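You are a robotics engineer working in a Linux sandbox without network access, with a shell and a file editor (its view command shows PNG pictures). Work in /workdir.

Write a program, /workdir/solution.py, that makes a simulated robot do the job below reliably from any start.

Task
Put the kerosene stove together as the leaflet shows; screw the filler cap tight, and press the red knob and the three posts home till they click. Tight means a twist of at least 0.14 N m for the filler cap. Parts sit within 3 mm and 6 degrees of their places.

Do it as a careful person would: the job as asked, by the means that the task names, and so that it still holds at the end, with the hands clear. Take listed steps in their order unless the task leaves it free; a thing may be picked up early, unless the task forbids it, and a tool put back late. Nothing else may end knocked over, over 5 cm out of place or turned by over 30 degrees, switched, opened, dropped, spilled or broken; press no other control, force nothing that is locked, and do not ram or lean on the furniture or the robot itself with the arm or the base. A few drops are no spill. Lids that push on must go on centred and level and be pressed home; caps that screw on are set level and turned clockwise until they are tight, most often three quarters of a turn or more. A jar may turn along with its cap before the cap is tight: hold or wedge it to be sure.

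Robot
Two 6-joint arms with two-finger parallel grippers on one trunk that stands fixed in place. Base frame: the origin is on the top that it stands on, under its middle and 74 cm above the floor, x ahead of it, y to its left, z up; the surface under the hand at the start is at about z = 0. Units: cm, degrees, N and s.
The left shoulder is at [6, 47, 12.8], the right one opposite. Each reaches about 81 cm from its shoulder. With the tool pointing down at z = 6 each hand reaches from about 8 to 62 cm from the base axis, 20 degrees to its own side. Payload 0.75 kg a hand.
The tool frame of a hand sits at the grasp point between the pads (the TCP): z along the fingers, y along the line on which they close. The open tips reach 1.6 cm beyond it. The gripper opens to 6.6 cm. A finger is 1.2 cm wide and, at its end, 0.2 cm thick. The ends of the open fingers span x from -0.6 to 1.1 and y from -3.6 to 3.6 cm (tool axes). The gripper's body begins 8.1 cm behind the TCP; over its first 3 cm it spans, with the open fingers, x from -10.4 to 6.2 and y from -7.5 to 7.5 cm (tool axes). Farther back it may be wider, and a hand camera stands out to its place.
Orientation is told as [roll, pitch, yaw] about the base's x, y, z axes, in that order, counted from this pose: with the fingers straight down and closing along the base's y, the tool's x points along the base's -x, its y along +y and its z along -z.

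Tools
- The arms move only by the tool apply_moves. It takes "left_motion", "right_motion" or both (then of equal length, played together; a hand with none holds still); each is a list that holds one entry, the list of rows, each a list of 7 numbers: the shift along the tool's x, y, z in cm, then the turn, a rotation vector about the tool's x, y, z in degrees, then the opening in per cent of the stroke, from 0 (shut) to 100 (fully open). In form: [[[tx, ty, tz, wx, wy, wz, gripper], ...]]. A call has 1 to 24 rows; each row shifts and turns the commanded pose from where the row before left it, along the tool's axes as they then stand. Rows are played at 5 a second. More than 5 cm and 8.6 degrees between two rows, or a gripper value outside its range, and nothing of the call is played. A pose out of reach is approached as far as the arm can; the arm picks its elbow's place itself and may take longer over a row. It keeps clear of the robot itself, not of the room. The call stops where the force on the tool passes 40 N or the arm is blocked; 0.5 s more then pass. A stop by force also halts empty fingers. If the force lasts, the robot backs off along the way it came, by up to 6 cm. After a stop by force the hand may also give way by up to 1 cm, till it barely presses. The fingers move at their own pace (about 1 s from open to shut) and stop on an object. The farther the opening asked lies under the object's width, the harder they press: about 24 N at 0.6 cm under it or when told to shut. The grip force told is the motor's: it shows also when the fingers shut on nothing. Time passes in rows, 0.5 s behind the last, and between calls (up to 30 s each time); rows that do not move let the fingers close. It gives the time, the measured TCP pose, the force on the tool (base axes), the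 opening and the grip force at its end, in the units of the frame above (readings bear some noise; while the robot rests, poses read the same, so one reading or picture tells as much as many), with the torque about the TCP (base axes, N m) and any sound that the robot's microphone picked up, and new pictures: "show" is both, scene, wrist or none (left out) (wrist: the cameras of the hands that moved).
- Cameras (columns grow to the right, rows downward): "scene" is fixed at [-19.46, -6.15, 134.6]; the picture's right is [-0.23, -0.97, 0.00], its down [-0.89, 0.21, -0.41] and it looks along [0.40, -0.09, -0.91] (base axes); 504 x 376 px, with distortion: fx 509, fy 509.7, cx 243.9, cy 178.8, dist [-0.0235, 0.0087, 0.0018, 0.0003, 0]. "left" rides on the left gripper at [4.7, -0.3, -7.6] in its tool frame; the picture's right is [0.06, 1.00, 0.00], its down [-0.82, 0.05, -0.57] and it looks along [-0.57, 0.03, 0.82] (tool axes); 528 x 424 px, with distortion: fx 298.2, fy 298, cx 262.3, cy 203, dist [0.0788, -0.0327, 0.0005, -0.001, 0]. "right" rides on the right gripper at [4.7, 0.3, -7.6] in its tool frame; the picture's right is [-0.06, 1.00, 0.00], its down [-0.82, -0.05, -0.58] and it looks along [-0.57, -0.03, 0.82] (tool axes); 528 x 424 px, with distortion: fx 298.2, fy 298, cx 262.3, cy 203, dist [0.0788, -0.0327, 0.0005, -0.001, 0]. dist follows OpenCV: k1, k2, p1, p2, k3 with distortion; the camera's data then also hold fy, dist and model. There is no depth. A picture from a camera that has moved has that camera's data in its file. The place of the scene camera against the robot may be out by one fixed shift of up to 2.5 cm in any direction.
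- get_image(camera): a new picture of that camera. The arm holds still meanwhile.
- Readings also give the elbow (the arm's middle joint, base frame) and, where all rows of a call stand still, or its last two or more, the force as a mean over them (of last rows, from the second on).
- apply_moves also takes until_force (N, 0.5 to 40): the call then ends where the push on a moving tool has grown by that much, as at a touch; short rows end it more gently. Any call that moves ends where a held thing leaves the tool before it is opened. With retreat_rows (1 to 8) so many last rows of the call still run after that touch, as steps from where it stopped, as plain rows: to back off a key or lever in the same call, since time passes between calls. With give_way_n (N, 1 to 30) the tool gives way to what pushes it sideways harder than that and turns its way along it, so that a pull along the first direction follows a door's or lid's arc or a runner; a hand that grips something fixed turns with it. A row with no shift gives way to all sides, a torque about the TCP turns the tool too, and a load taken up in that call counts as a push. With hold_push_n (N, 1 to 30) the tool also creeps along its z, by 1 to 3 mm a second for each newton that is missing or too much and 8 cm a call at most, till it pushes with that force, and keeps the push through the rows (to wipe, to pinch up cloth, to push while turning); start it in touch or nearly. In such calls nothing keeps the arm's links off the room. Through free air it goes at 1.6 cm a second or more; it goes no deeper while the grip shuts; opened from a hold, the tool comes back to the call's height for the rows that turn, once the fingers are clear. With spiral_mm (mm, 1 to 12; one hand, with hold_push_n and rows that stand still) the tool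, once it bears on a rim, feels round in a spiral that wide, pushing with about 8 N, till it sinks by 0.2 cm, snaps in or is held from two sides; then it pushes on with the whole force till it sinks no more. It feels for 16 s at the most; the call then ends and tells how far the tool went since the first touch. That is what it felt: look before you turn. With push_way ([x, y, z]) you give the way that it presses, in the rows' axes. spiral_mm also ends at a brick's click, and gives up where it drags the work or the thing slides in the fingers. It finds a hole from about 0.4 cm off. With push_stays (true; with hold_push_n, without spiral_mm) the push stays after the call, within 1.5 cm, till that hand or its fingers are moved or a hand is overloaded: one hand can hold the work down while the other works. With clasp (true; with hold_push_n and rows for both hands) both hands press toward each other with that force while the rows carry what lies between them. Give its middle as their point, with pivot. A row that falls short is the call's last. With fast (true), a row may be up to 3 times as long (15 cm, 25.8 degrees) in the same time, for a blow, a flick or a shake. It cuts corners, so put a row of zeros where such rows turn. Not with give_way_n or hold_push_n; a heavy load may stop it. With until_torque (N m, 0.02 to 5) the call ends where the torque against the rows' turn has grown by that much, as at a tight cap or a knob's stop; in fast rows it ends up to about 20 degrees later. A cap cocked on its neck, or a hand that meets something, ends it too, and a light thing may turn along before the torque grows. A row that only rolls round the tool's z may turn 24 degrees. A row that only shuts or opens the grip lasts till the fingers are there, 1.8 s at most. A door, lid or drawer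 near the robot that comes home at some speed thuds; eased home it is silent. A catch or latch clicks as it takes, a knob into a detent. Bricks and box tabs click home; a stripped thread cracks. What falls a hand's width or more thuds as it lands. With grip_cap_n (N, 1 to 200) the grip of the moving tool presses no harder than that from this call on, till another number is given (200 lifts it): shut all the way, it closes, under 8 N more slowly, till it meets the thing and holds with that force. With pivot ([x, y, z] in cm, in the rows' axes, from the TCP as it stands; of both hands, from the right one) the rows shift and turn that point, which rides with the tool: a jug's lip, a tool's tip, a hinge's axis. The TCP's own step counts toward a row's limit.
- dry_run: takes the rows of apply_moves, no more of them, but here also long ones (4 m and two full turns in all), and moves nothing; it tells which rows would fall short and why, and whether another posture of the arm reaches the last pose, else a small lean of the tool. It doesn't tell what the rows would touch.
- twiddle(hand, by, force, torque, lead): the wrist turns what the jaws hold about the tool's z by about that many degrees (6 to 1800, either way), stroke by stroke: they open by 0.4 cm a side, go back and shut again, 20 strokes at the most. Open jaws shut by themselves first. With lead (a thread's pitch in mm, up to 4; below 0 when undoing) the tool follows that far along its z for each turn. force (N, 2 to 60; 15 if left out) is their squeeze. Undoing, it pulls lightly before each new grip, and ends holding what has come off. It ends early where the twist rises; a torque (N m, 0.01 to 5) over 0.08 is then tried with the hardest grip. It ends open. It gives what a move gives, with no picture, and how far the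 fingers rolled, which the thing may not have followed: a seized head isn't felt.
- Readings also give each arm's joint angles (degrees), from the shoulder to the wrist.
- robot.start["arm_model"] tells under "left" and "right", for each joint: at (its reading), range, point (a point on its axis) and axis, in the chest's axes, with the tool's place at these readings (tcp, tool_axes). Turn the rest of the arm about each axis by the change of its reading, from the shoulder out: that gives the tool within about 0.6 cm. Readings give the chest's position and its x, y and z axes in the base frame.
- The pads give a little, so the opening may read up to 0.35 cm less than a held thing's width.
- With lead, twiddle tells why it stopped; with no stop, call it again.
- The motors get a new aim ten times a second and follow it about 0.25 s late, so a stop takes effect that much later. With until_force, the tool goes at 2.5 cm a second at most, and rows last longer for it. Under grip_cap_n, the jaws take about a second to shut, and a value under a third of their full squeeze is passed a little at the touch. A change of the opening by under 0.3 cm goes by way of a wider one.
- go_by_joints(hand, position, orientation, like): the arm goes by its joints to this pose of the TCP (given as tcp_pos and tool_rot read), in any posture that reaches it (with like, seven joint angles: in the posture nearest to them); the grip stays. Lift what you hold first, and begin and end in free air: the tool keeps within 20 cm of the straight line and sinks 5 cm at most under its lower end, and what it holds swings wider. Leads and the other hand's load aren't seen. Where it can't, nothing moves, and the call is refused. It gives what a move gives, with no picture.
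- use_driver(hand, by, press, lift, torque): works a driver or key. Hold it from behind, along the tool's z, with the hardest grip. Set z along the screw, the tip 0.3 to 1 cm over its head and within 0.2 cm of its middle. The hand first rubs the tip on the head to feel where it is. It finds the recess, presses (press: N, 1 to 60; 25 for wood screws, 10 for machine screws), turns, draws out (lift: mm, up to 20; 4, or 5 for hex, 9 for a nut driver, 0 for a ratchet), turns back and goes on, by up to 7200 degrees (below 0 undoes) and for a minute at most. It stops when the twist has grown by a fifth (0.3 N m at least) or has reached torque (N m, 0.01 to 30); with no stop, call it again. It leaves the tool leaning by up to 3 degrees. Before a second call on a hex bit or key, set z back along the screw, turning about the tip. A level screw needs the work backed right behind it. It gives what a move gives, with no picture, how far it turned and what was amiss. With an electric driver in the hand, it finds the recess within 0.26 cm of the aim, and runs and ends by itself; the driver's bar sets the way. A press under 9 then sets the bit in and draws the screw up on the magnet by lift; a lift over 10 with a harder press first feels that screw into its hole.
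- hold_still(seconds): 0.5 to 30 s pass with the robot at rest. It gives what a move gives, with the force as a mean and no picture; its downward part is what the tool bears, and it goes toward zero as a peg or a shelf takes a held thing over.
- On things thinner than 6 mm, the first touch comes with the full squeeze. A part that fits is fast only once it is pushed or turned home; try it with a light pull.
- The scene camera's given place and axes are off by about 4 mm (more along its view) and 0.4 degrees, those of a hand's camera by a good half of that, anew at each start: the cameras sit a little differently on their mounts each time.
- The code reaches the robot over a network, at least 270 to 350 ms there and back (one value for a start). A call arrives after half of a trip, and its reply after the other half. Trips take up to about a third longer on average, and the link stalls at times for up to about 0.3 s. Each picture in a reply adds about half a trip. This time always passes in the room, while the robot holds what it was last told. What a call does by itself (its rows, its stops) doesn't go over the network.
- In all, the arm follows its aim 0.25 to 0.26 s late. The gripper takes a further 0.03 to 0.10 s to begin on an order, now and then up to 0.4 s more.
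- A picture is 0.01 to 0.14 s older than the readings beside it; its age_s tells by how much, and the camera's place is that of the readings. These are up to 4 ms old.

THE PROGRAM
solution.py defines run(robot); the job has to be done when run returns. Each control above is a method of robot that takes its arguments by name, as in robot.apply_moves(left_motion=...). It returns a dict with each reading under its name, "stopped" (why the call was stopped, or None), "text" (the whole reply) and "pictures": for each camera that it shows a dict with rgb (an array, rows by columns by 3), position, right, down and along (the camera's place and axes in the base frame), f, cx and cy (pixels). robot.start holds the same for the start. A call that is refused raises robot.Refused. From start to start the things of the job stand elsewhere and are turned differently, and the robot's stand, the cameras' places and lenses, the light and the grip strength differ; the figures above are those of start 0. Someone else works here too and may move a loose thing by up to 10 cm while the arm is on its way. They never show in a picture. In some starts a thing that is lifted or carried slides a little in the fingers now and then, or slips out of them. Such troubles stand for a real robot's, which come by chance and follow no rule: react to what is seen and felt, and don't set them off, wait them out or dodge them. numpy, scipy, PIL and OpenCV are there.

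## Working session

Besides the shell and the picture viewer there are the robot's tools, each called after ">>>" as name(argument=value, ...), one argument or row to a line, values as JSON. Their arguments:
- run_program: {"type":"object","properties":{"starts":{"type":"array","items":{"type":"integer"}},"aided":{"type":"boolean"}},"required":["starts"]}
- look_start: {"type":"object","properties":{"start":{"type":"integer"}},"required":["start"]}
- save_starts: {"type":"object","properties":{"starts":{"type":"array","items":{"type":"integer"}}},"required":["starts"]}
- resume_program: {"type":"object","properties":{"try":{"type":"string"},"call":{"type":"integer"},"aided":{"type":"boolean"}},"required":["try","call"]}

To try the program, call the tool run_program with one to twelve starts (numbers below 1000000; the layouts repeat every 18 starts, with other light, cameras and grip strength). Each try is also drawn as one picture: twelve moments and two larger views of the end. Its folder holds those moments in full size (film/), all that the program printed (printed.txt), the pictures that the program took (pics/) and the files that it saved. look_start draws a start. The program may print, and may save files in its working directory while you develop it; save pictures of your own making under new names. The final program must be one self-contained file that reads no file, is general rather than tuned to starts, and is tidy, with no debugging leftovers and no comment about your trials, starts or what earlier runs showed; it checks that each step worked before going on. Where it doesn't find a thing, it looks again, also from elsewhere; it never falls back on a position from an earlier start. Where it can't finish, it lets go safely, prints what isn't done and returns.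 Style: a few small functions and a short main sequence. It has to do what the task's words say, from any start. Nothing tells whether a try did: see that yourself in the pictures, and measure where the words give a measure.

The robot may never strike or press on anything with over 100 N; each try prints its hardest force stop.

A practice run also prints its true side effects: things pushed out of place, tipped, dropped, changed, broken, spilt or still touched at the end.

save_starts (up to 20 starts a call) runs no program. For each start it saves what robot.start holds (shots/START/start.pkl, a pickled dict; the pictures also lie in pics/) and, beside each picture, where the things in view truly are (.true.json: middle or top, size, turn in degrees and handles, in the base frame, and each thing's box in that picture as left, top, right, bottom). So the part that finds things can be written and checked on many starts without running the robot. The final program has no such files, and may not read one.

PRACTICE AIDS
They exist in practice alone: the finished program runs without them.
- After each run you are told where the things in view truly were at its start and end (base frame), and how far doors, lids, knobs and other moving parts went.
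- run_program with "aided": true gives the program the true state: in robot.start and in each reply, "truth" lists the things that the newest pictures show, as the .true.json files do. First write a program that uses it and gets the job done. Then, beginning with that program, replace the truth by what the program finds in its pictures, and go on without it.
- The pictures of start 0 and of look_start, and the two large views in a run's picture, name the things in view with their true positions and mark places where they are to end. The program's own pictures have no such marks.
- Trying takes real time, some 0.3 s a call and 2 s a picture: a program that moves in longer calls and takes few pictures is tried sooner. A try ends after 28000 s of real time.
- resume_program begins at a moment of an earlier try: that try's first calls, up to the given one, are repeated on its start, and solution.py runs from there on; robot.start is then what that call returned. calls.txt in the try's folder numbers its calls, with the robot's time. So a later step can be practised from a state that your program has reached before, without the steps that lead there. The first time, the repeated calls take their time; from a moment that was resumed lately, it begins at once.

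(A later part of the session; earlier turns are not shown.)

```bash
cd /workdir && cat src/f_plan.py src/g_calibrate.py src/h_handle.py src/z_notes.py
```

```text
# ---------------------------------------------------------------- planning

PAD = pose(0.2, 0, 0.8)     # the middle of the pads, in the tool frame


def clearance(arm, q, width, obstacles, load=None):
    """How far the arm, and its load (a part and its pose in the tool frame), are from the obstacles."""
    tool, links = arm.tool(q), arm.links(q)
    local = apply(inv(tool), obstacles)
    local = local[norm(local, axis=1) < 26]
    gaps = [body_gap(local, width), 2.5 * finger_gap(local, width)]
    elbow, wrist = apply(links[2], arm.points[2]), apply(links[4], arm.points[4])
    for a, b in (((arm.points[1] + elbow) / 2, elbow), (elbow, wrist), (wrist, apply(tool, (0, 0, -13)))):
        along = np.clip((obstacles - a) @ (b - a) / norm(b - a) ** 2, 0, 1)
        gaps.append(norm(obstacles - a - np.outer(along, b - a), axis=1) - 3.5)
    if load:
        radius, top = load[0].shape.size()
        local = apply(inv(load[1]), local)
        gaps.append(np.maximum(norm(local[:, :2], axis=1) - radius, abs(local[:, 2] - top / 2) - top / 2))
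    return min(np.min(gap, initial=9) for gap in gaps)


def strain(arm, tool, width, obstacles):
    """How awkward it is to work at a pose: near things, stretched, folded or twisted."""
    try:
        q = arm.solve(tool)
        elbow = min(q[2], arm.solve(raised(tool, 4), q)[2])
    except Trouble:
        return np.inf
    gap = clearance(arm, q, width, obstacles)
    bends = np.maximum([(60 - elbow) / 20, (q[2] - 145) / 10, (35 - q[4]) / 15, (abs(q[5]) - 130) / 25], 0)
    return np.inf if gap < 0 or elbow < 24 else 12 * np.exp(-gap / 0.9) + bends @ bends + abs(q[5]) / 200


def gape(part):
    return min(part.width + 1.8, STROKE)


def grips(part):
    """Poses of the tool in the part's frame, with what each one's lean costs."""
    for lean, flip in product((0, 8, 16, 24, 32, 40), (0, 180) if part.offset else (0,)):
        at = pose(rz=part.phase) @ pose(0, part.offset, part.level, rz=flip)
        yield at @ pose(ry=-lean) @ DOWN @ inv(PAD), ((lean - 8) / 20) ** 2


def best_turn(arm, part, place, grip, width, obstacles):
    """The least strain, and the pose of the part that gives it, among those that look the same."""
    poses = [place @ pose(rz=angle) for angle in range(0, 360, part.symmetry or 15)]
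    return min(((strain(arm, T @ grip, width, obstacles), T) for T in poses), key=lambda option: option[0])


def choose_grip(job, arm, part, goal):
    """The easiest way to take a part from where it is to a goal: its cost, the grip and the part's pose."""
    obstacles, options = job.obstacles(part), []
    for grip, cost in grips(part):
        take, start = best_turn(arm, part, part.pose, grip, gape(part), obstacles)
        put = best_turn(arm, part, goal, grip, part.width + 0.7, obstacles)[0] if take < np.inf else 0
        options.append((cost + take + put, grip, start))
    return min(options, key=lambda option: option[0])


def travel(job, arm, tool, load=None, opening=None):
    """Goes to a pose by the joints, the shoulder lifting the arm over what stands between."""
    goal, obstacles, options = arm.solve(tool), job.obstacles(load and load[0]), []
    for lift in range(0, 43, 6):
        way = np.linspace(0, 1, 201)[:, None]
        hump = np.clip(np.minimum(way, 1 - way) / 0.25, 0, 1)
        progress = (1 - np.cos(np.pi * np.clip(1.25 * way - 0.125, 0, 1))) / 2
        path = arm.q + (goal - arm.q) * progress - hump * (0, lift, 0, 0, 0, 0)
        rows = np.r_[0, np.cumsum(norm(np.diff(path, axis=0) / (4.5, 4.5, 6, 8, 7, 8), axis=1))]
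        even = np.linspace(0, rows[-1], int(rows[-1]) + 3)[1:]
        path = np.transpose([np.interp(even, rows, angles) for angles in path.T])
        gaps = np.array([clearance(arm, q, max(arm.opening, opening or 0), obstacles, load) for q in path])
        options.append((np.exp(-gaps).sum() + lift / 30, gaps.min(), list(path)))
    _, gap, path = min(options, key=lambda option: option[0])
    note("travel", np.array([o[0] for o in options]), "gap", gap)
    if gap < 0:
        raise Trouble("there is no clear way")
    if arm.play(path, opening):
        raise Trouble("the arm was stopped on its way")
    arm.learn_sag(goal)


# ---------------------------------------------------------------- calibration

def camera_at(arm, target, distance, azimuth, lean, roll=0.0):
    """The tool's pose from which the camera sees a point, just beyond the fingertips. Azimuth 0 leans to the shoulder."""
    x, y = np.subtract(target[:2], arm.points[0, :2])
    T = pose(*target, rz=np.degrees(np.arctan2(y, x)) + azimuth) @ pose(ry=-lean) @ pose(rx=roll) @ DOWN
    return T @ pose(*(distance * np.array([0.42, 0, -0.91]) - (4.7, 0, -7.6)))


def adjust(arm, thing, sightings):
    """Finds the arm's errors, and the pose of a thing, that best explain the sightings of it."""
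    scale = np.r_[[1.5] * 6, [0.3] * 3, [2.0] * 3, 3, 3, 10]
    floor = np.diag(np.square([0.03, 0.03, 0.05, 0.12, 0.12, 0.12]))
    roots = [np.linalg.cholesky(inv(inv(weight + 1e-3 * np.eye(6)) + floor)).T for _, _, weight in sightings]

    def place(x):
        return thing.pose @ pose(x[12], x[13], rz=x[14])

    def misses(y):
        x = y * scale
        seen = [root @ between(arm.hand(q, x[:12]) @ arm.camera_mount @ T, place(x)) for (q, T, _), root in zip(sightings, roots)]
        return np.r_[np.ravel(seen), y]
    found = least_squares(misses, np.r_[arm.errors, 0, 0, 0] / scale, loss="soft_l1", f_scale=2)
    arm.errors, thing.pose = found.x[:12] * scale[:12], place(found.x * scale)
    note("adjust", arm.errors, "fingers", between(np.eye(4), pose(*arm.errors[6:]) @ arm.tool_mount), thing.pose[:2, 3], heading(thing.pose), "rms", np.sqrt(np.mean(found.fun[:-15] ** 2)))


def calibrate(job, arm, thing, standpoints):
    """Looks at a thing from several sides to learn how far the arm truly is from its readings."""
    sightings = []
    for standpoint in standpoints:
        travel(job, arm, camera_at(arm, apply(thing.pose, (0, 0, 5)), *standpoint), opening=STROKE)
        view = arm.look()
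        first = len(sightings) < 2
        found = search([view], thing.shape, thing.pose, 6 if first else 3, (-6, -2, 2, 6) if first else (-3, 0, 3),
                       spread=(1.5, 1.5, 1.5, 4, 4, 4))
        found = fit([view], thing.shape, found.pose, (1.5, 1.5, 1.5, 4, 4, 4))
        note_view(f"cal {found.score:.2f}", view, (thing.shape, found.pose))
        if found.score > 0.42:
            sightings.append((view.q, inv(view.pose) @ found.pose, found.weight))
            adjust(arm, thing, sightings)
    if len(sightings) < len(standpoints) - 2:
        raise Trouble(f"the {thing.name} was not seen clearly")


TANK_VIEWS = [(30, -40, -10, 0), (24, -75, 5, 18), (20, -30, 25, 0), (22, 10, -15, -15),
              (28, 30, 20, 15), (20, 80, 0, -18), (19, 60, 25, 0), (20, 0, 0, 10)]


# ---------------------------------------------------------------- picking and placing

def backed_off(tool, distance):
    way = np.array([0, 0, 1]) - tool[:3, 2]
    return pose(*distance * way / norm(way)) @ tool


def grasp(job, arm, part, goal):
    """Takes a part so that it can be put down at the goal. Returns its pose in the tool frame."""
    if part.hole is not None:
        part.pose = job.rack.pose @ part.hole
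    cost, grip, part.pose = choose_grip(job, arm, part, goal)
    note("grasp", part.name, "cost", cost, "lean", 180 - tilt(grip), "heading", heading(part.pose), part.pose[:3, 3])
    travel(job, arm, backed_off(part.pose @ grip, 6), opening=STROKE)
    view = arm.look()
    if part.hole is not None:
        found = search([view], job.full_rack(), job.rack.pose, 1.5, (-3, 0, 3))
        job.rack.pose = upright(found.pose)
        part.pose = found.pose @ part.hole @ pose(rz=heading(part.pose) - heading(found.pose))
        note("rack", found.score, found.points, found.pose[:3, 3], heading(found.pose))
        found = fit([view], part.shape, part.pose, (0.05, 0.05, 0.03, 1.5, 1.5, 0.1), [(job.full_rack(part), found.pose)])
    else:
        found = search([view], part.shape, part.pose, 1.5, (-8, -4, 0, 4, 8) if part.symmetry else (0,), job.things(part))
    note("found", found.score, found.points, between(part.pose, found.pose))
    note_view(f"pre {part.name} {found.score:.2f}", view, (part.shape, found.pose), *job.things(part)[:2])
    part.pose = found.pose
    tool = upright(part.pose, part.pose[2, 3]) @ grip
    arm.line(backed_off(tool, 3), opening=gape(part))
    arm.line(tool, pace=1)
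    note("at grip", between(tool, arm.tool()))
    held = inv(arm.tool()) @ part.pose
    arm.play([arm.q], opening=0, rest=4)
    note("closed", arm.width, arm.reply[arm.side + "_grip_force"], "moved", between(inv(held), inv(part.pose) @ arm.tool()))
    held = pose(y=-apply(held, apply(grip @ PAD, (0, 0, 0)))[1]) @ held
    part.hole = None
    arm.line(raised(arm.tool(), 4), pace=1.5)
    return held


def measure_load(arm, view, part, held, others=()):
    """The pose of the held part in the tool frame, from the picture."""
    tool = arm.tool()
    found = fit([view], part.shape, tool @ held, (0.15, 0.08, 0.15, 1.5, 3, 2), others, pivot=inv(held) @ PAD, reaches=(6, 4, 3, 2, 1.5, 1, 1))
    note("load", found.score, found.points, between(PAD, inv(tool) @ found.pose @ inv(held) @ PAD))
    return inv(tool) @ found.pose


def trim(arm, held, goal):
    """Brings the held part over the goal by the wrist alone, whose joints have the least friction."""
    for _ in range(3):
        def miss(q):
            now = arm.tool(q) @ held
            return np.r_[(goal - now)[:2, 3], 0.05 * between(now, goal)[5]]
        note("trim", miss(arm.q), "tilt", between(goal, arm.tool() @ held)[3:5], "z", (arm.tool() @ held - goal)[2, 3])
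        if norm(miss(arm.q)) < 0.05:
            break
        slopes = np.transpose([miss(arm.q) - miss(arm.q + step) for step in np.eye(6)[3:]])
        step = np.linalg.solve(slopes.T @ slopes + 1e-4 * np.eye(3), slopes.T @ miss(arm.q))
        arm.play([arm.q + np.r_[0, 0, 0, np.clip(step, -2, 2)]])


def hover(job, arm, part, held):
    """Brings the held part to just above its place. Returns the place and the part's pose in the tool frame."""
    _, seat = best_turn(arm, part, job.tank.pose @ part.seat, inv(held), part.width + 0.7, job.obstacles(part))
    local = inv(job.tank.pose) @ seat
    top = job.stove().size()[1]
    travel(job, arm, raised(seat, max(top + 1.5 - seat[2, 3], part.depth + 3)) @ inv(held), (part, held))
    for gap in (2.0, 0.6):
        goal = raised(seat, part.depth + gap) @ inv(held)
        arm.line(goal)
        arm.learn_sag(arm.solve(goal, arm.q))
        view = arm.look()
        held = measure_load(arm, view, part, held, [(job.stove(), job.tank.pose)])
        found = search([view], job.stove(), job.tank.pose, 0.6, others=[(part.shape, arm.tool() @ held)], spread=(0.2, 0.2, 0.06, 0.15, 0.15, 1))
        note("tank", found.score, found.points, between(job.tank.pose, found.pose))
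        note_view(f"hover {part.name} {found.score:.2f}", view, (part.shape, arm.tool() @ held), (job.stove(), found.pose))
        seat, job.tank.pose = found.pose @ local, upright(found.pose)
    trim(arm, held, seat)
    return seat, held


# ---- development only
import os, pickle, time, traceback
np.set_printoptions(precision=2, suppress=True, linewidth=220)
_LOG = []; _STATE = dict(n=0, clock=0.0, file=None, calls=0)
def note(*words):
    if _STATE['file'] is None: _STATE['file'] = open('log.txt', 'w')
    print(f"[{_STATE['calls']} {_STATE['clock']:.0f}]", *[round(float(w), 2) if isinstance(w, (float, np.floating)) else w for w in words], file=_STATE['file'], flush=True)
def overlay(view, items, scale=2, others=()):
    im = (255 * (view.rgb[..., ::-1] / 255.) ** .7)
    im = cv2.resize((im * np.where(view.free, 1, .75)[..., None]).astype(np.uint8), None, fx=scale, fy=scale, interpolation=cv2.INTER_CUBIC)
    for k, (shape, T) in enumerate(items):
        uv = view.pixels(view.outline(shape, T, [*others, *[i for j, i in enumerate(items) if j != k]])[0]); uv = uv[view.lookup(uv)[2]]
        for u, v in uv: cv2.circle(im, (int(((u + .5) * scale - .5) * 16), int(((v + .5) * scale - .5) * 16)), 13, [(0, 0, 255), (255, 0, 255), (255, 255, 0), (0, 255, 255)][k % 4], -1, cv2.LINE_AA, 4)
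    return np.ascontiguousarray(im[::-1, ::-1]) if view.rgb.shape[1] == 528 else im
def note_view(name, view, *items):
    os.makedirs('ov', exist_ok=True); _STATE['n'] += 1
    im = overlay(view, items); cv2.putText(im, f"{_STATE['n']} {name}", (5, 25), 0, .9, (0, 255, 255), 2)
    cv2.imwrite(f"ov/{_STATE['n']:03d}.jpg", im, [cv2.IMWRITE_JPEG_QUALITY, 88]); note('view', _STATE['n'], name)
    _LOG.append(dict(view=name, n=_STATE['n'], call=_STATE['calls'], pose=view.pose, free=np.packbits(view.free), items=[T for _, T in items]))
def note_data(name, **data): _LOG.append(dict(data=name, call=_STATE['calls'], **data))
class Spy:
    def __init__(s, robot): s.robot, s.start, s.Refused = robot, robot.start, robot.Refused; _LOG.append(dict(start=robot.start))
    def __getattr__(s, name):
        def call(**kw):
            r = getattr(s.robot, name)(**kw); _STATE['calls'] += 1; _STATE['clock'] = r.get('clock', _STATE['clock'])
            _LOG.append(dict(call=_STATE['calls'], name=name, kw=kw, r={k: ({c: {a: b for a, b in p.items() if a != 'rgb'} for c, p in v.items()} if k == 'pictures' else v) for k, v in r.items()}))
            extra = [l for l in r['text'].split('\n') if l and not l.startswith(('clock', 'left_', 'right_', 'chest', 'right joints', 'left joints'))]
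            if extra and name != 'get_image': note('  >>', name, ' | '.join(extra)[:600])
            return r
        return call
def note_run(main, robot):
    t, c = time.time(), time.process_time()
    try: main(Spy(robot))
    except Exception: note(traceback.format_exc()); print(traceback.format_exc()[-600:])
    finally:
        note('real', time.time() - t, 'cpu', time.process_time() - c); pickle.dump(_LOG, open('log.pkl', 'wb'))
def note_play(arm, rows, path):
    if len(path): note("   play", len(rows), "miss", arm.q - path[-1], "cm", (arm.forward(arm.q) - arm.forward(path[-1]))[:3, 3], "w", arm.width, "F", arm.reply[arm.side + "_force"])
def note_checkpoint(job, name):
    import copy
    os.makedirs('cp', exist_ok=True); r = job.robot
    job.robot = job.right.robot = job.left.robot = None; keep = [(a, a.reply) for a in (job.right, job.left)]
    for a, rep in keep: a.reply = {k: v for k, v in rep.items() if k != 'pictures'}
    state = {k: ([dict(vars(p), shape=None) for p in v] if k == 'parts' else dict(vars(v), shape=None) if isinstance(v, Part) else vars(v) if isinstance(v, Arm) else v) for k, v in vars(job).items() if k != 'views'}
    pickle.dump(state, open(f"cp/{_STATE['calls']}.pkl", 'wb')); note('CHECKPOINT', _STATE['calls'], name)
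    job.robot = job.right.robot = job.left.robot = r
    for a, rep in keep: a.reply = rep
def restore(robot, path):
    state = pickle.load(open(path, 'rb')); job = Job.__new__(Job); vars(job).update(state); job.robot = robot
    for side in ('right', 'left'):
        a = Arm.__new__(Arm); vars(a).update(state[side]); a.robot = robot; setattr(job, side, a)
    job.tank, job.rack, job.parts = Part('tank', TANK), Part('rack', RACK), all_parts()
    for p, d in zip([job.tank, job.rack, *job.parts], [state['tank'], state['rack'], *state['parts']]):
        p.pose, p.hole, p.fitted = d['pose'], d['hole'], d['fitted']
    return job
def note_truth(arm, *names):
    T = arm.reply.get('truth') or []
    note('truth', [(t['name'], t['centre'], t['foot_top_z'], t['tilt'], t['yaw']) for t in T if any(n in t['name'] for n in names)])
```

```bash
cd /workdir && cat dev/x0.py dev/x2.py; ls runs; ls runs/008_start12 | head -30
```

```text
HINT={4:dict(cap=(18.6,-24),knob=(24,-31.4)),9:dict(cap=(18.7,-25.8),knob=(21.2,-38.2)),6:dict(cap=(14.6,-35.6),knob=(23.5,-51.6)),12:dict(cap=(22.1,-45.6),knob=(20.3,-52))}
def from_truth(job):
    import json,glob
    seed=int(os.getcwd().split('start')[-1])%18
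    T=json.load(open(f'/workdir/shots/{seed}/pics/000_scene.true.json')); T=T if isinstance(T,list) else T.get('things',T)
    names={'stove tank':'tank','burner plate':'plate','heat shield':'shield','flame spreader':'spreader','pot ring':'ring'}
    for t in T:
        n=names.get(t['name'],t['name'])
        for p in [job.tank]+job.parts:
            if p.name==n: p.pose=pose(*t['centre'][:2],rz=t['yaw']+90)
    for p in job.parts:
        if p.name in HINT.get(seed,{}): p.pose=pose(*HINT[seed][p.name])
    po=[t for t in T if t['name']=='steel post']
    job.rack.pose=pose(*np.mean([t['centre'][:2] for t in po],0),rz=po[0]['yaw']-90)@pose(-5)
    job.fence_in()
def where(arm,held,seat,tag): note(tag,'rel',between(seat,arm.tool()@held),'F',arm.reply['right_force'],'M',arm.reply['right_moment'],'w',arm.width)
def lower(arm,held,seat,z):
    arm.line(raised(arm.tool(),z-(arm.tool()@held-seat)[2,3]),pace=.4); where(arm,held,seat,f'down {z:.2f}'); return (arm.tool()@held-seat)[2,3]
def twist(job,arm,part):
    seat=job.tank.pose@part.seat
    def at(q5,z):
        T=raised(seat,z)@pose(z=part.level+.8)@DOWN; q=arm.solve(T); return T@pose(rz=q5-q[5])
    for stroke in range(3):
        z=max(.3-.2*stroke,0)
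        travel(job,arm,raised(at(-130,z),2.5),opening=4.2) if stroke==0 else arm.line(raised(arm.tool(),.3)) or [arm.line(at(a,z+.3)) for a in (0,-130)]
        arm.line(at(-130,z),pace=.8); note('miss',between(at(-130,z),arm.tool()))
        arm.play([arm.q],opening=0,rest=3); arm.line(raised(arm.tool(),-.25))
        for k in range(4):
            rows=[[0,0,.008,0,0,13,0]]*5+[[0,0,0,0,0,0,0]]
            arm.read(arm.robot.apply_moves(right_motion=[rows],until_torque=.2))
            note('twist',stroke,k,'q5',arm.q[5],'rel',between(seat@pose(z=part.level+.8),arm.tool())[:3],'F',arm.reply['right_force'],'M',arm.reply['right_moment'],'w',arm.width,arm.reply['stopped'])
            if arm.reply['stopped']: arm.command=arm.reading; break
            for r in rows: arm.command=arm.command@pose(*r[:6])
        stopped=arm.reply['stopped']
        arm.play([arm.q],opening=4.2,rest=2)
        v=arm.look(); note_truth(arm,'cap','tank')
        if stopped: break
def fit_part(job,arm,part):
    held=grasp(job,arm,part,job.tank.pose@part.seat)
    seat,held=hover(job,arm,part,held)
    where(arm,held,seat,'hover')
    if part.depth>.8: lower(arm,held,seat,part.depth-.55)
    z=lower(arm,held,seat,{'knob':-.5,'cap':0,'post':-.7}.get(part.name,-.4))
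    if part.name in('tube','post') and z<0.3: lower(arm,held,seat,z-.5)
    view=arm.look(); note_view('pressed',view,(part.shape,arm.tool()@held),(job.stove(),job.tank.pose))
    arm.play([arm.q],opening=part.width+.7,rest=3); where(arm,held,seat,'opened')
    arm.line(raised(arm.tool(),3))
    if part.name=='cap':
        twist(job,arm,part); arm.line(raised(arm.tool(),3))
    arm.line(raised(arm.tool(),3),opening=STROKE)
    view=arm.look(); f=search([view],job.stove(),job.tank.pose,1,(-4,0,4),[(part.shape,seat)])
    note('tank after',f.score,f.points,between(job.tank.pose,f.pose)); loc=inv(job.tank.pose)@seat; job.tank.pose=upright(f.pose)
    g=fit([view],part.shape,f.pose@loc,(.1,.1,.5,2,2,2),[(job.stove(),f.pose)],reaches=(8,6,4,3,2,1,1))
    note('part after',g.score,g.points,between(f.pose@loc,g.pose)); note_view('after',view,(part.shape,g.pose),(job.stove(),f.pose))
    note_truth(arm,part.name,'tank')
    part.fitted=True
def run(robot):
    job=Job(robot); from_truth(job); arm=job.right
    calibrate(job,arm,job.tank,TANK_VIEWS)
    for part in job.parts:
        note_checkpoint(job,part.name)
        try: fit_part(job,arm,part)
        except Trouble as e:
            note('TROUBLE',e)
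            if part.name!='narrow sleeve': raise
002_start9
003_start9
004_start4
004_start9
005_start1
005_start13
005_start15
005_start22
005_start27
005_start7
006_start4
006_start9
007_start4
007_start9
008_start12
008_start4
008_start6
calls.txt
cp
film
film.png
log.pkl
log.txt
ov
pics
printed.txt
solution.py
```

```bash
cd /workdir && grep -v "^\[[0-9 ]*\]    play" runs/008_start12/log.txt | grep -v "travel\|  view" | cut -c1-260 | head -190
```

```text
[3 5] view 1 cal 0.70
[3 5] adjust [ 0.04  0.21  0.14 -0.61 -0.22 -0.01 -0.01  0.    0.03  0.58 -0.9  -0.02] fingers [ 0.26  0.18 -0.2   0.58 -0.94 -0.05] [ 32.6  -28.04] -3.06 rms 0.05
[5 10] view 2 cal 0.65
[5 10] adjust [ 0.04  0.67 -0.34 -2.27 -0.06 -0.78  0.07 -0.05 -0.   -0.35 -0.23 -1.42] fingers [ 0.34  0.12 -0.23 -0.35 -0.27 -1.45] [ 33.1  -28.36] -1.14 rms 0.17
[7 15] view 3 cal 0.59
[7 15] adjust [ 0.06  0.42 -0.44 -2.42  0.26 -0.64 -0.15 -0.1   0.19 -0.21 -0.31 -1.15] fingers [ 0.12  0.07 -0.04 -0.22 -0.35 -1.18] [ 33.26 -28.67] -1.47 rms 0.37
[9 21] view 4 cal 0.68
[9 21] adjust [-0.    0.64 -0.72 -2.32  0.24 -0.7  -0.18 -0.16  0.25 -0.2  -0.36 -1.28] fingers [ 0.09  0.01  0.02 -0.2  -0.4  -1.31] [ 33.39 -28.6 ] -1.37 rms 0.4
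[11 27] view 5 cal 0.61
[11 27] adjust [-0.    0.14 -0.29 -2.38 -0.17 -0.87 -0.29 -0.17  0.32  0.04 -0.04 -1.6 ] fingers [-0.02 -0.01  0.09  0.03 -0.08 -1.63] [ 33.45 -28.63] -0.88 rms 0.63
[13 32] view 6 cal 0.66
[13 32] adjust [-0.    0.14 -0.24 -2.36 -0.16 -0.84 -0.27 -0.14  0.28  0.05 -0.04 -1.54] fingers [ 0.    0.03  0.05  0.05 -0.08 -1.57] [ 33.39 -28.62] -0.94 rms 0.64
[15 37] view 7 cal 0.58
[15 37] adjust [-0.    0.19 -0.27 -2.36 -0.19 -0.87 -0.26 -0.14  0.27  0.05 -0.06 -1.6 ] fingers [ 0.01  0.03  0.04  0.04 -0.1  -1.63] [ 33.41 -28.59] -0.86 rms 0.64
[17 43] view 8 cal 0.65
[17 43] adjust [-0.    0.17 -0.25 -2.37 -0.21 -0.88 -0.26 -0.15  0.28  0.05 -0.07 -1.62] fingers [ 0.02  0.02  0.05  0.04 -0.12 -1.65] [ 33.41 -28.59] -0.82 rms 0.61
[17 43] CHECKPOINT 17 knob
[17 43] grasp knob cost 4.86 lean 24.0 heading -135.0 [ 20.3 -52.    0. ]
[20 52] found 0.47 65 [ 0.2   0.38 -0.    0.   -0.    0.  ]
[20 52] view 9 pre knob 0.47
[21 54]   >> apply_moves right hand out of reach, approached as far as the arm can: row 2 (row 2: the arm would meet the robot's body; short by 1.1 cm and 0.0 degrees)
[22 55]   >> apply_moves right hand out of reach, approached as far as the arm can: row 3 (row 3: the arm would meet the robot's body; short by 0.4 cm and 0.0 degrees)
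[22 55] at grip [-0.26  0.03 -1.97 -0.11  0.33  0.52]
[23 57] closed 0.0 24.2 moved [-0.04 -0.01  0.03  0.12 -0.1   0.27]
[27 67] load 0.08 41 [-0.03 -0.01 -0.01  0.17 -0.25 -0.06]
[27 67] tank 0.49 351 [-0.   -0.    0.02  0.03  0.   -0.08]
[27 67] view 10 hover knob 0.49
[29 70] load 0.09 41 [ 0.02 -0.    0.01  0.07  0.21 -0.03]
[29 70] tank 0.44 234 [ 0.   -0.    0.03  0.01  0.02 -0.08]
[29 70] view 11 hover knob 0.44
[29 70] trim [0.01 0.16 0.01] tilt [-0.08  0.46] z 1.5
[30 72] trim [0.13 0.09 0.01] tilt [0.21 0.54] z 1.49
[31 73] trim [0.1  0.12 0.01] tilt [0.11 0.44] z 1.52
[32 74] hover rel [-0.13 -0.05  1.54  0.11  0.44 -0.19] F [0.1, 0.7, -0.7] M [-0.03, 0.0, -0.02] w 0.0
[33 76] down 0.45 rel [-0.27 -0.04  0.48  0.18  0.73 -0.31] F [-0.5, 0.5, 2.1] M [0.01, 0.04, -0.01] w 0.0
[34 78] down -0.50 rel [-0.35 -0.02 -0.47  0.24  1.03 -0.33] F [-0.1, 0.6, 2.4] M [-0.02, 0.07, 0.0] w 0.0
[35 79] view 12 pressed
[36 81] opened rel [-0.61  0.   -0.6   0.29  1.62 -0.35] F [0.2, 0.2, -1.9] M [0.0, -0.07, -0.03] w 3.3
[39 85] tank after 0.58 634 [-0.02  0.06  0.01  0.04  0.06  0.1 ]
[39 85] part after 0.1 65 [ 0.02  0.01  0.21 -0.05  0.11  0.  ]
[39 85] view 13 after
[39 85] truth [('stove tank', [33.0, -28.0, 4.3], [0.0, 8.6], 0, -90.0), ('wick knob', [20.3, -52.0, 1.0], [0.0, 2.0], 0, 84.0)]
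[39 85] CHECKPOINT 39 cap
[39 85] grasp cap cost 3.09 lean 0.0 heading 0.0 [ 22.1 -45.6   0. ]
[41 89] found 0.58 65 [ 0.14 -0.37 -0.   -0.    0.    0.  ]
[41 89] view 14 pre cap 0.58
[43 93] at grip [-0.11 -0.05 -0.05  0.   -0.21  0.24]
[44 95] closed 2.69 33.3 moved [-0.01 -0.09 -0.02  0.2   0.01  0.  ]
[48 104] load 0.5 34 [ 0.02  0.    0.03 -0.05  0.15  0.  ]
[48 104] tank 0.62 295 [ 0.02 -0.08  0.01  0.   -0.   -0.01]
[48 104] view 15 hover cap 0.62
[50 107] load 0.52 34 [-0.01 -0.    0.02 -0.02  0.09 -0.  ]
[50 107] tank 0.62 221 [-0.01  0.    0.02  0.01 -0.    0.01]
[50 107] view 16 hover cap 0.62
[50 107] trim [ 0.02 -0.03  0.  ] tilt [0.05 0.32] z 1.22
[50 107] hover rel [ 0.01  0.04  1.22  0.05  0.32 -0.02] F [0.8, 0.8, 1.1] M [-0.02, 0.0, 0.02] w 2.69
[51 109] down 0.00 rel [ 0.    0.02  0.29 -0.03  0.13  0.05] F [-1.3, -2.7, 13.2] M [-0.23, 0.14, -0.02] w 2.69
[52 110] view 17 pressed
[53 112] opened rel [ 0.01  0.06 -0.05 -0.01  0.32 -0.03] F [0.6, 1.4, -0.1] M [0.03, -0.03, -0.06] w 3.47
[56 120] miss [ 0.05 -0.03  0.12 -0.05 -0.03  0.04]
[59 125] twist 0 0 q5 -65.16 rel [0.01 0.05 0.09] F [-1.5, -1.4, 10.5] M [-0.14, 0.02, 0.05] w 2.67 None
[60 127] twist 0 1 q5 -0.26 rel [0.02 0.04 0.05] F [-1.7, -2.1, 12.2] M [-0.12, -0.02, 0.08] w 2.67 None
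[61 129] twist 0 2 q5 64.73 rel [0.02 0.   0.01] F [-2.9, -3.6, 15.9] M [-0.21, 0.09, 0.06] w 2.67 None
[62 131] twist 0 3 q5 129.74 rel [ 0.02 -0.02 -0.03] F [-2.1, -2.1, 15.8] M [-0.14, 0.12, 0.07] w 2.67 None
[64 134] truth [('stove tank', [33.0, -28.0, 4.3], [0.0, 8.6], 0, -90.0), ('filler cap', [29.0, -21.1, 6.7], [5.8, 7.6], 0, -104.0)]
[68 148] miss [ 0.1   0.06  0.05  0.14  0.17 -0.07]
[71 153] twist 1 0 q5 -65.5 rel [-0.12  0.06 -0.01] F [-0.8, -1.2, 11.6] M [-0.15, 0.1, 0.08] w 2.61 None
[72 155] twist 1 1 q5 -0.72 rel [-0.01  0.1  -0.09] F [-3.2, -2.7, 10.0] M [-0.11, -0.06, 0.08] w 2.59 None
[73 157] twist 1 2 q5 64.14 rel [ 0.08  0.08 -0.13] F [-2.4, -1.6, 12.6] M [-0.25, 0.09, 0.11] w 2.61 None
[74 159] twist 1 3 q5 129.47 rel [ 0.11 -0.04 -0.18] F [-2.7, -1.9, 11.3] M [-0.12, -0.02, 0.08] w 2.61 None
[76 162] truth [('stove tank', [33.0, -28.0, 4.3], [0.0, 8.6], 0, -90.0), ('filler cap', [29.1, -21.1, 6.5], [5.6, 7.4], 0, -4.0)]
[80 176] miss [ 0.07  0.06 -0.04  0.14  0.17  0.13]
[83 181] twist 2 0 q5 -65.04 rel [-0.08  0.03 -0.  ] F [-0.7, -1.1, 11.4] M [-0.1, 0.1, 0.08] w 2.69 None
[84 183] twist 2 1 q5 -0.32 rel [-0.01  0.08 -0.07] F [-1.9, -0.5, 12.9] M [-0.12, 0.08, 0.12] w 2.69 None
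[85 185] twist 2 2 q5 64.93 rel [ 0.05  0.05 -0.12] F [-1.9, -1.1, 11.8] M [-0.11, 0.1, 0.07] w 2.69 None
[86 187] twist 2 3 q5 129.54 rel [ 0.04 -0.04 -0.15] F [-1.5, -0.8, 10.1] M [-0.1, -0.04, 0.05] w 2.69 None
[88 190] truth [('stove tank', [33.0, -28.0, 4.3], [0.0, 8.6], 0, -90.0), ('filler cap', [29.1, -21.1, 6.4], [5.5, 7.3], 0, 96.0)]
[91 194] tank after 0.53 768 [ 0.03  0.06  0.02 -0.   -0.02 -0.01]
[91 194] part after 0.63 64 [-0.01 -0.03 -0.26  0.44  0.26  0.  ]
[91 194] view 18 after
[91 194] truth [('stove tank', [33.0, -28.0, 4.3], [0.0, 8.6], 0, -90.0), ('filler cap', [29.1, -21.1, 6.4], [5.5, 7.3], 0, 96.0)]
[91 194] CHECKPOINT 91 tube
[91 194] grasp tube cost 0.74 lean 8.0 heading 88.0 [12.49 -9.96  0.5 ]
[94 203] rack 0.58 433 [19.73 -4.66 -0.05] -17.57
[94 203] found 0.56 57 [-0.   -0.   -0.   -0.13 -0.27 -0.  ]
[94 203] view 19 pre tube 0.56
[96 206] at grip [-0.19 -0.02  0.02 -0.17 -0.3   0.14]
[97 208] closed 1.06 33.4 moved [ 0.08  0.03 -0.   -0.01  0.3   0.01]
[101 217] load 0.52 34 [ 0.01  0.    0.02 -0.15 -1.03  0.03]
[101 217] tank 0.69 281 [-0.01 -0.02  0.    0.01 -0.    0.14]
[101 217] view 20 hover tube 0.69
[103 220] load 0.52 35 [ 0.01 -0.01  0.01  0.08  0.05 -0.04]
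[103 220] tank 0.67 275 [ 0.01  0.03  0.    0.02  0.   -0.01]
[103 220] view 21 hover tube 0.67
[103 220] trim [ 0.06  0.02 -0.01] tilt [-0.13 -0.22] z 2.12
[104 222] trim [0.01 0.04 0.01] tilt [-0.23 -0.22] z 2.1
[104 222] hover rel [-0.03 -0.03  2.1  -0.23 -0.22 -0.14] F [-1.1, -1.1, -0.7] M [0.06, -0.01, 0.03] w 1.06
[105 223] down 0.95 rel [ 0.05 -0.01  0.92 -0.19 -0.12 -0.16] F [0.6, 1.1, 1.7] M [0.0, 0.01, -0.02] w 1.06
[106 225] down -0.40 rel [ 0.01  0.01 -0.27 -0.24  0.08 -0.09] F [-1.1, -1.1, 5.9] M [-0.09, 0.11, 0.0] w 1.06
[107 227] down -0.77 rel [ 0.04  0.01 -0.3  -0.15 -0.22 -0.07] F [-3.7, -2.7, 11.7] M [-0.06, 0.02, -0.07] w 1.06
[108 228] view 22 pressed
[109 230] opened rel [-0.12 -0.02 -0.6  -0.21  0.39 -0.08] F [-0.4, 0.0, -0.4] M [0.02, 0.01, -0.03] w 1.86
[112 234] tank after 0.69 342 [-0.01 -0.    0.   -0.   -0.01 -0.02]
[112 234] part after 0.54 58 [-0.01  0.01 -0.16 -0.11 -0.54 -0.  ]
[112 234] view 23 after
[112 234] truth [('stove tank', [33.0, -28.0, 4.3], [0.0, 8.6], 0, -90.0), ('wick tube', [36.0, -26.3, 7.6], [5.0, 10.1], 0, 14.0)]
[112 234] CHECKPOINT 112 tube
[112 234] grasp tube cost 2.21 lean 16.0 heading 42.43 [14.68 -5.69  0.5 ]
[114 241] rack 0.56 678 [19.7  -4.64 -0.05] -17.43
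[114 241] found 0.55 56 [-0.    0.   -0.   -0.11 -0.27 -0.  ]
[114 241] view 24 pre tube 0.55
[116 244] at grip [ 0.11  0.01 -0.01 -0.19  0.51 -0.32]
[117 246] closed 1.06 33.4 moved [ 0.07 -0.07  0.04  0.19  0.1   0.39]
[121 256] load 0.49 36 [ 0.01 -0.02  0.03  0.22 -1.32 -0.09]
[121 256] tank 0.57 424 [ 0.04 -0.01 -0.01 -0.   -0.02 -0.01]
[121 256] view 25 hover tube 0.57
[123 259] load 0.51 35 [-0.   -0.    0.   -0.11 -0.04  0.05]
[123 259] tank 0.58 354 [-0.01 -0.02 -0.01 -0.01 -0.02  0.02]
[123 259] view 26 hover tube 0.58
[123 259] trim [-0.13 -0.09  0.01] tilt [0.12 0.01] z 1.94
[124 260] trim [ 0.09 -0.02 -0.  ] tilt [-0.47  0.13] z 1.9
[125 262] trim [ 0.04 -0.    0.01] tilt [-0.37  0.03] z 1.9
[125 262] hover rel [-0.02 -0.03  1.9  -0.37  0.03 -0.18] F [-0.8, -0.6, -0.2] M [0.03, 0.05, 0.02] w 1.06
[126 263] down 0.95 rel [-0.01 -0.05  0.95 -0.08  0.15 -0.04] F [0.5, 0.2, 1.6] M [-0.01, 0.05, 0.02] w 1.06
[127 265] down -0.40 rel [-0.01 -0.04 -0.29 -0.    0.18  0.17] F [0.1, 0.2, 7.7] M [-0.06, 0.13, 0.04] w 1.06
[128 267] down -0.79 rel [-0.    0.03 -0.31  0.19  0.17  0.12] F [-2.1, -1.4, 12.0] M [-0.18, 0.22, -0.03] w 1.06
[129 268] view 27 pressed
[130 270] opened rel [-0.   -0.02 -0.42  0.09  0.08  0.2 ] F [0.2, -0.3, -0.5] M [0.01, -0.01, 0.02] w 1.86
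[133 274] tank after 0.6 664 [ 0.02  0.02  0.01  0.01 -0.03 -0.05]
[133 274] part after 0.58 57 [-0.03  0.01 -0.24 -0.16 -0.84  0.  ]
[133 274] view 28 after
[133 274] truth [('stove tank', [33.0, -28.0, 4.3], [0.0, 8.6], 0, -90.0), ('wick tube', [33.1, -24.5, 7.6], [5.0, 10.1], 0, -29.0), ('wick tube', [36.0, -26.3, 7.6], [5.0, 10.1], 0, 14.0)]
[133 274] CHECKPOINT 133 tube
[133 274] grasp tube cost 3.47 lean 24.0 heading -17.43 [18.95 -7.02  0.5 ]
[135 280] rack 0.57 452 [19.64 -4.76 -0.04] -16.9
[135 280] found 0.56 58 [-0.01  0.01 -0.   -0.15 -0.95 -0.  ]
[135 280] view 29 pre tube 0.56
[137 283] at grip [0.16 0.09 0.12 0.14 0.19 0.24]
[138 285] closed 1.06 32.9 moved [ 0.01  0.    0.03 -0.    0.   -0.  ]
[142 295] load 0.52 39 [-0.03 -0.01  0.01  0.14 -1.41 -0.1 ]
[142 295] tank 0.56 469 [-0.03  0.01  0.01 -0.02 -0.    0.06]
[142 295] view 30 hover tube 0.56
[144 298] load 0.48 39 [-0.01 -0.01 -0.   -0.11  0.08  0.08]
[144 298] tank 0.52 384 [-0.02 -0.02  0.01 -0.03 -0.01  0.05]
[144 298] view 31 hover tube 0.52
[144 298] trim [-0.09 -0.16 -0.  ] tilt [0.05 0.1 ] z 2.04
[145 300] trim [0.08 0.09 0.  ] tilt [-0.49  0.53] z 1.95
[146 301] trim [-0.05 -0.02  0.  ] tilt [-0.23  0.12] z 2.0
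[146 301] hover rel [ 0.05  0.02  2.   -0.23  0.12 -0.08] F [-0.4, 0.1, 0.2] M [-0.01, 0.03, 0.0] w 1.06
[147 302] down 0.95 rel [ 0.08 -0.01  0.96 -0.02 -0.06 -0.12] F [-0.6, 0.0, 1.6] M [-0.06, 0.09, -0.01] w 1.06
[148 304] down -0.40 rel [ 0.07  0.01 -0.23  0.21 -0.13 -0.55] F [-1.0, 0.5, 1.8] M [-0.03, 0.07, -0.01] w 1.06
[149 306] down -0.73 rel [ 0.1  -0.01 -0.31  0.28 -0.43 -0.4 ] F [-4.7, -2.5, 12.1] M [-0.15, 0.15, -0.02] w 1.06
[150 307] view 32 pressed
[151 309] opened rel [-0.01 -0.12 -0.45 -0.05 -0.21 -0.94] F [0.8, 1.3, -2.0] M [0.05, -0.01, -0.02] w 1.95
[154 313] tank after 0.55 658 [ 0.01  0.03  0.02 -0.02  0.    0.  ]
[154 313] part after 0.66 56 [-0.03  0.02 -0.29  0.01 -0.75 -0.  ]
[154 313] view 33 after
[154 313] truth [('stove tank', [33.0, -28.0, 4.3], [0.0, 8.6], 0, -90.0), ('wick tube', [33.1, -24.5, 7.6], [5.0, 10.1], 0, -29.0), ('wick tube', [36.0, -26.3, 7.6], [5.0, 10.1], 0, 14.0), ('wick tube', [30.1, -26.3, 7.6], [5.0, 10.1], 0, 90.0)]
[154 313] CHECKPOINT 154 tube
[154 313] grasp tube cost 1.93 lean 8.0 heading 73.1 [16.06 -1.06  0.5 ]
[156 320] rack 0.56 307 [19.64 -4.82 -0.03] -16.73
[156 320] found 0.5 57 [-0.   -0.   -0.   -0.2  -0.34 -0.  ]
[156 320] view 34 pre tube 0.50
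[158 324] at grip [-0.07  0.09  0.19 -0.07  0.2  -0.25]
[159 326] closed 1.06 33.2 moved [ 0.1  -0.01  0.04  0.09  0.4   0.12]
[163 336] load 0.44 30 [-0.05 -0.    0.01 -0.26 -1.81  0.06]
[163 336] tank 0.63 391 [-0.02 -0.01  0.01 -0.01  0.02 -0.05]
[163 336] view 35 hover tube 0.63
[165 338] load 0.53 30 [ 0.   -0.01  0.   -0.15  0.23  0.02]
[165 338] tank 0.56 376 [ 0.02 -0.    0.02 -0.01  0.02 -0.07]
[165 338] view 36 hover tube 0.56
[165 338] trim [ 0.02  0.03 -0.01] tilt [-0.06  0.09] z 2.2
[165 338] hover rel [-0.04 -0.01  2.2  -0.06  0.09  0.27] F [0.2, 0.5, 0.9] M [-0.04, -0.03, 0.04] w 1.06
[166 341] down 0.95 rel [ 0.16 -0.02  1.31  0.07 -0.02  0.25] F [-2.2, -2.3, 9.3] M [-0.16, 0.19, -0.03] w 1.06
[167 343] down -0.40 rel [ 0.64 -0.    0.29  0.07 -1.02  0.37] F [-3.5, -0.8, 16.5] M [-0.1, 0.18, -0.04] w 1.06
[168 344] down -0.21 rel [ 0.64  0.02  0.2   0.07 -0.93  0.37] F [-5.7, -3.1, 15.9] M [-0.11, 0.14, -0.02] w 1.06
[169 346] view 37 pressed
[170 348] opened rel [ 0.63  0.09 -0.19  0.3  -0.74  0.42] F [-1.0, 0.2, -1.5] M [0.03, -0.03, -0.03] w 1.86
[173 352] tank after 0.58 804 [ 0.   -0.01 -0.02 -0.03  0.02  0.03]
[173 352] part after 0.54 58 [-0.01 -0.   -0.16  0.08 -0.48  0.  ]
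[173 352] view 38 after
[173 352] truth [('stove tank', [33.0, -28.0, 4.3], [0.0, 8.6], 0, -90.0), ('wick tube', [30.1, -29.7, 7.6], [5.0, 10.1], 0, 33.0), ('wick tube', [33.1, -24.5, 7.6], [5.0, 10.1], 0, -29.0), ('wick tube', [36.0, -26.3, 7.6], [5.0, 10.1], 0, 14.0), ('wick tube',
[173 352] CHECKPOINT 173 tube
[173 352] grasp tube cost 3.64 lean 24.0 heading -16.73 [20.36 -2.43  0.5 ]
[176 361] rack 0.59 401 [19.65 -4.82 -0.04] -16.66
[176 361] found 0.56 58 [-0.01  0.   -0.   -0.09 -0.96  0.  ]
[176 361] view 39 pre tube 0.56
[178 365] at grip [0.24 0.04 0.37 0.27 0.27 0.22]
[179 367] closed 1.06 32.7 moved [ 0.03 -0.04  0.03  0.23  0.21  0.09]
[184 381] load 0.55 41 [-0.01  0.01  0.01 -0.11 -1.67  0.08]
```

```bash
cd /workdir && cut -c1-260 runs/008_start4/log.txt | head -50; tail -22 runs/008_start6/log.txt | cut -c1-400
```

```text
[0 0] travel [0.   0.2  0.4  0.6  0.8  1.01 1.21 1.43] gap 8.09
[2 4]    play 12 miss [-0.16  0.22 -0.32 -0.11 -0.01 -0.13] cm [0.21 0.01 0.01] w 6.59 F [-2.7, -3.4, -2.7]
[3 6] view 1 cal 0.69
[3 6] adjust [-0.13  0.14  0.13  0.64  0.13 -0.03 -0.   -0.   -0.   -0.77  1.01 -0.06] fingers [ 0.48  0.15 -0.23 -0.78  0.96 -0.09] [ 32.51 -17.71] 1.66 rms 0.06
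[3 6] travel [0.   0.2  0.4  0.61 0.84 1.27 2.29 3.17] gap 8.26
[4 10]    play 15 miss [-0.23 -0.26  0.3   0.48 -0.23 -0.42] cm [-0.06 -0.07 -0.02] w 6.59 F [2.5, 2.7, 0.9]
[5 11] view 2 cal 0.63
[5 11] adjust [-0.06  0.22  0.25  2.02  0.02  0.34 -0.17  0.05 -0.08 -0.12  0.05  0.61] fingers [ 0.32  0.21 -0.3  -0.13 -0.    0.58] [ 32.31 -17.27] 0.97 rms 0.12
[5 11] travel [ 0.    0.2   0.4   0.62  1.02  3.22  9.61 13.99] gap 9.0
[6 15]    play 8 miss [-0.03 -0.02 -0.15 -0.11  0.07  0.24] cm [0.07 0.03 0.11] w 6.59 F [0.3, 0.9, 1.4]
[7 16] view 3 cal 0.41
[7 16] travel [ 0.    0.2   0.4   0.6   0.83  1.32  5.15 15.07] gap 7.09
[8 20]    play 16 miss [ 0.14  0.18  0.18  0.05 -0.18  0.04] cm [-0.08  0.07 -0.22] w 6.59 F [-3.2, -3.6, -1.5]
[9 21] view 4 cal 0.69
[9 21] adjust [-0.52 -4.49  1.65  4.12 -1.94 -2.25  0.4  -2.21  2.34  4.34  3.02 -8.43] fingers [ 0.9  -2.11  2.1   4.33  2.97 -8.46] [ 30.2  -16.97] 12.02 rms 9.37
[9 21] travel [0.01 0.2  0.4  0.6  0.8  1.   1.21 1.42] gap 7.19
[10 26]    play 17 miss [ 0.14 -0.11  0.16 -0.4  -0.3   0.08] cm [ 0.01 -0.05 -0.09] w 6.59 F [3.8, 0.3, 1.4]
[11 27] view 5 cal 0.29
[11 27] travel [0.   0.2  0.4  0.6  0.81 1.01 1.23 1.45] gap 9.0
[12 31]    play 12 miss [-0.09 -0.04 -0.08  0.05  0.07 -0.17] cm [ 0.04 -0.02  0.06] w 6.59 F [2.4, 2.4, 1.1]
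[13 32] view 6 cal 0.19
[13 32] travel [0.   0.2  0.4  0.6  0.8  1.01 1.23 1.45] gap 8.61
[14 36]    play 9 miss [ 0.23 -0.1   0.02 -0.39  0.09  0.41] cm [-0.09 -0.03  0.  ] w 6.59 F [-3.5, -1.3, -0.1]
[15 37] view 7 cal 0.22
[15 37] travel [0.   0.2  0.4  0.6  0.8  1.   1.21 1.42] gap 8.43
[16 41]    play 14 miss [-0.08  0.25 -0.19 -0.07  0.31 -0.05] cm [ 0.05 -0.05 -0.06] w 6.59 F [-3.7, -3.9, -1.6]
[17 42] view 8 cal 0.67
[17 42] adjust [-0.09  1.8  -2.33  3.94 -1.7  -1.61  1.54 -1.86  0.12  2.52  2.4  -3.54] fingers [ 2.02 -1.73 -0.11  2.52  2.34 -3.57] [ 29.9  -15.33] 6.89 rms 11.31
[17 42] Traceback (most recent call last):
  File "solution.py", line 777, in note_run
    try: main(Spy(robot))
         ~~~~^^^^^^^^^^^^
  File "solution.py", line 861, in run
    calibrate(job,arm,job.tank,TANK_VIEWS)
    ~~~~~~~~~^^^^^^^^^^^^^^^^^^^^^^^^^^^^^
  File "solution.py", line 657, in calibrate
    raise Trouble(f"the {thing.name} was not seen clearly")
<run_path>.Trouble: the tank was not seen clearly

[17 42] real 39.18 cpu 4.94
[35 76] CHECKPOINT 35 cap
[35 76] grasp cap cost 6.67 lean 24.0 heading 165.0 [ 14.6 -35.6   0. ]
[35 76] travel [0.72 0.96 1.17 1.44 1.69 1.97 2.24 2.56] gap 1.49
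[36 81]   >> apply_moves right hand out of reach, approached as far as the arm can: row 19 (row 19: the arm would meet the robot's body; short by 0.4 cm and 4.0 degrees)
[36 81] TROUBLE the arm was stopped on its way
[36 81] Traceback (most recent call last):
  File "solution.py", line 777, in note_run
    try: main(Spy(robot))
         ~~~~^^^^^^^^^^^^
  File "solution.py", line 864, in run
    try: fit_part(job,arm,part)
         ~~~~~~~~^^^^^^^^^^^^^^
  File "solution.py", line 841, in fit_part
    held=grasp(job,arm,part,job.tank.pose@part.seat)
  File "solution.py", line 677, in grasp
    travel(job, arm, backed_off(part.pose @ grip, 6), opening=STROKE)
    ~~~~~~^^^^^^^^^^^^^^^^^^^^^^^^^^^^^^^^^^^^^^^^^^^^^^^^^^^^^^^^^^^
  File "solution.py", line 611, in travel
    raise Trouble("the arm was stopped on its way")
<run_path>.Trouble: the arm was stopped on its way

[36 81] real 70.85 cpu 7.51
```

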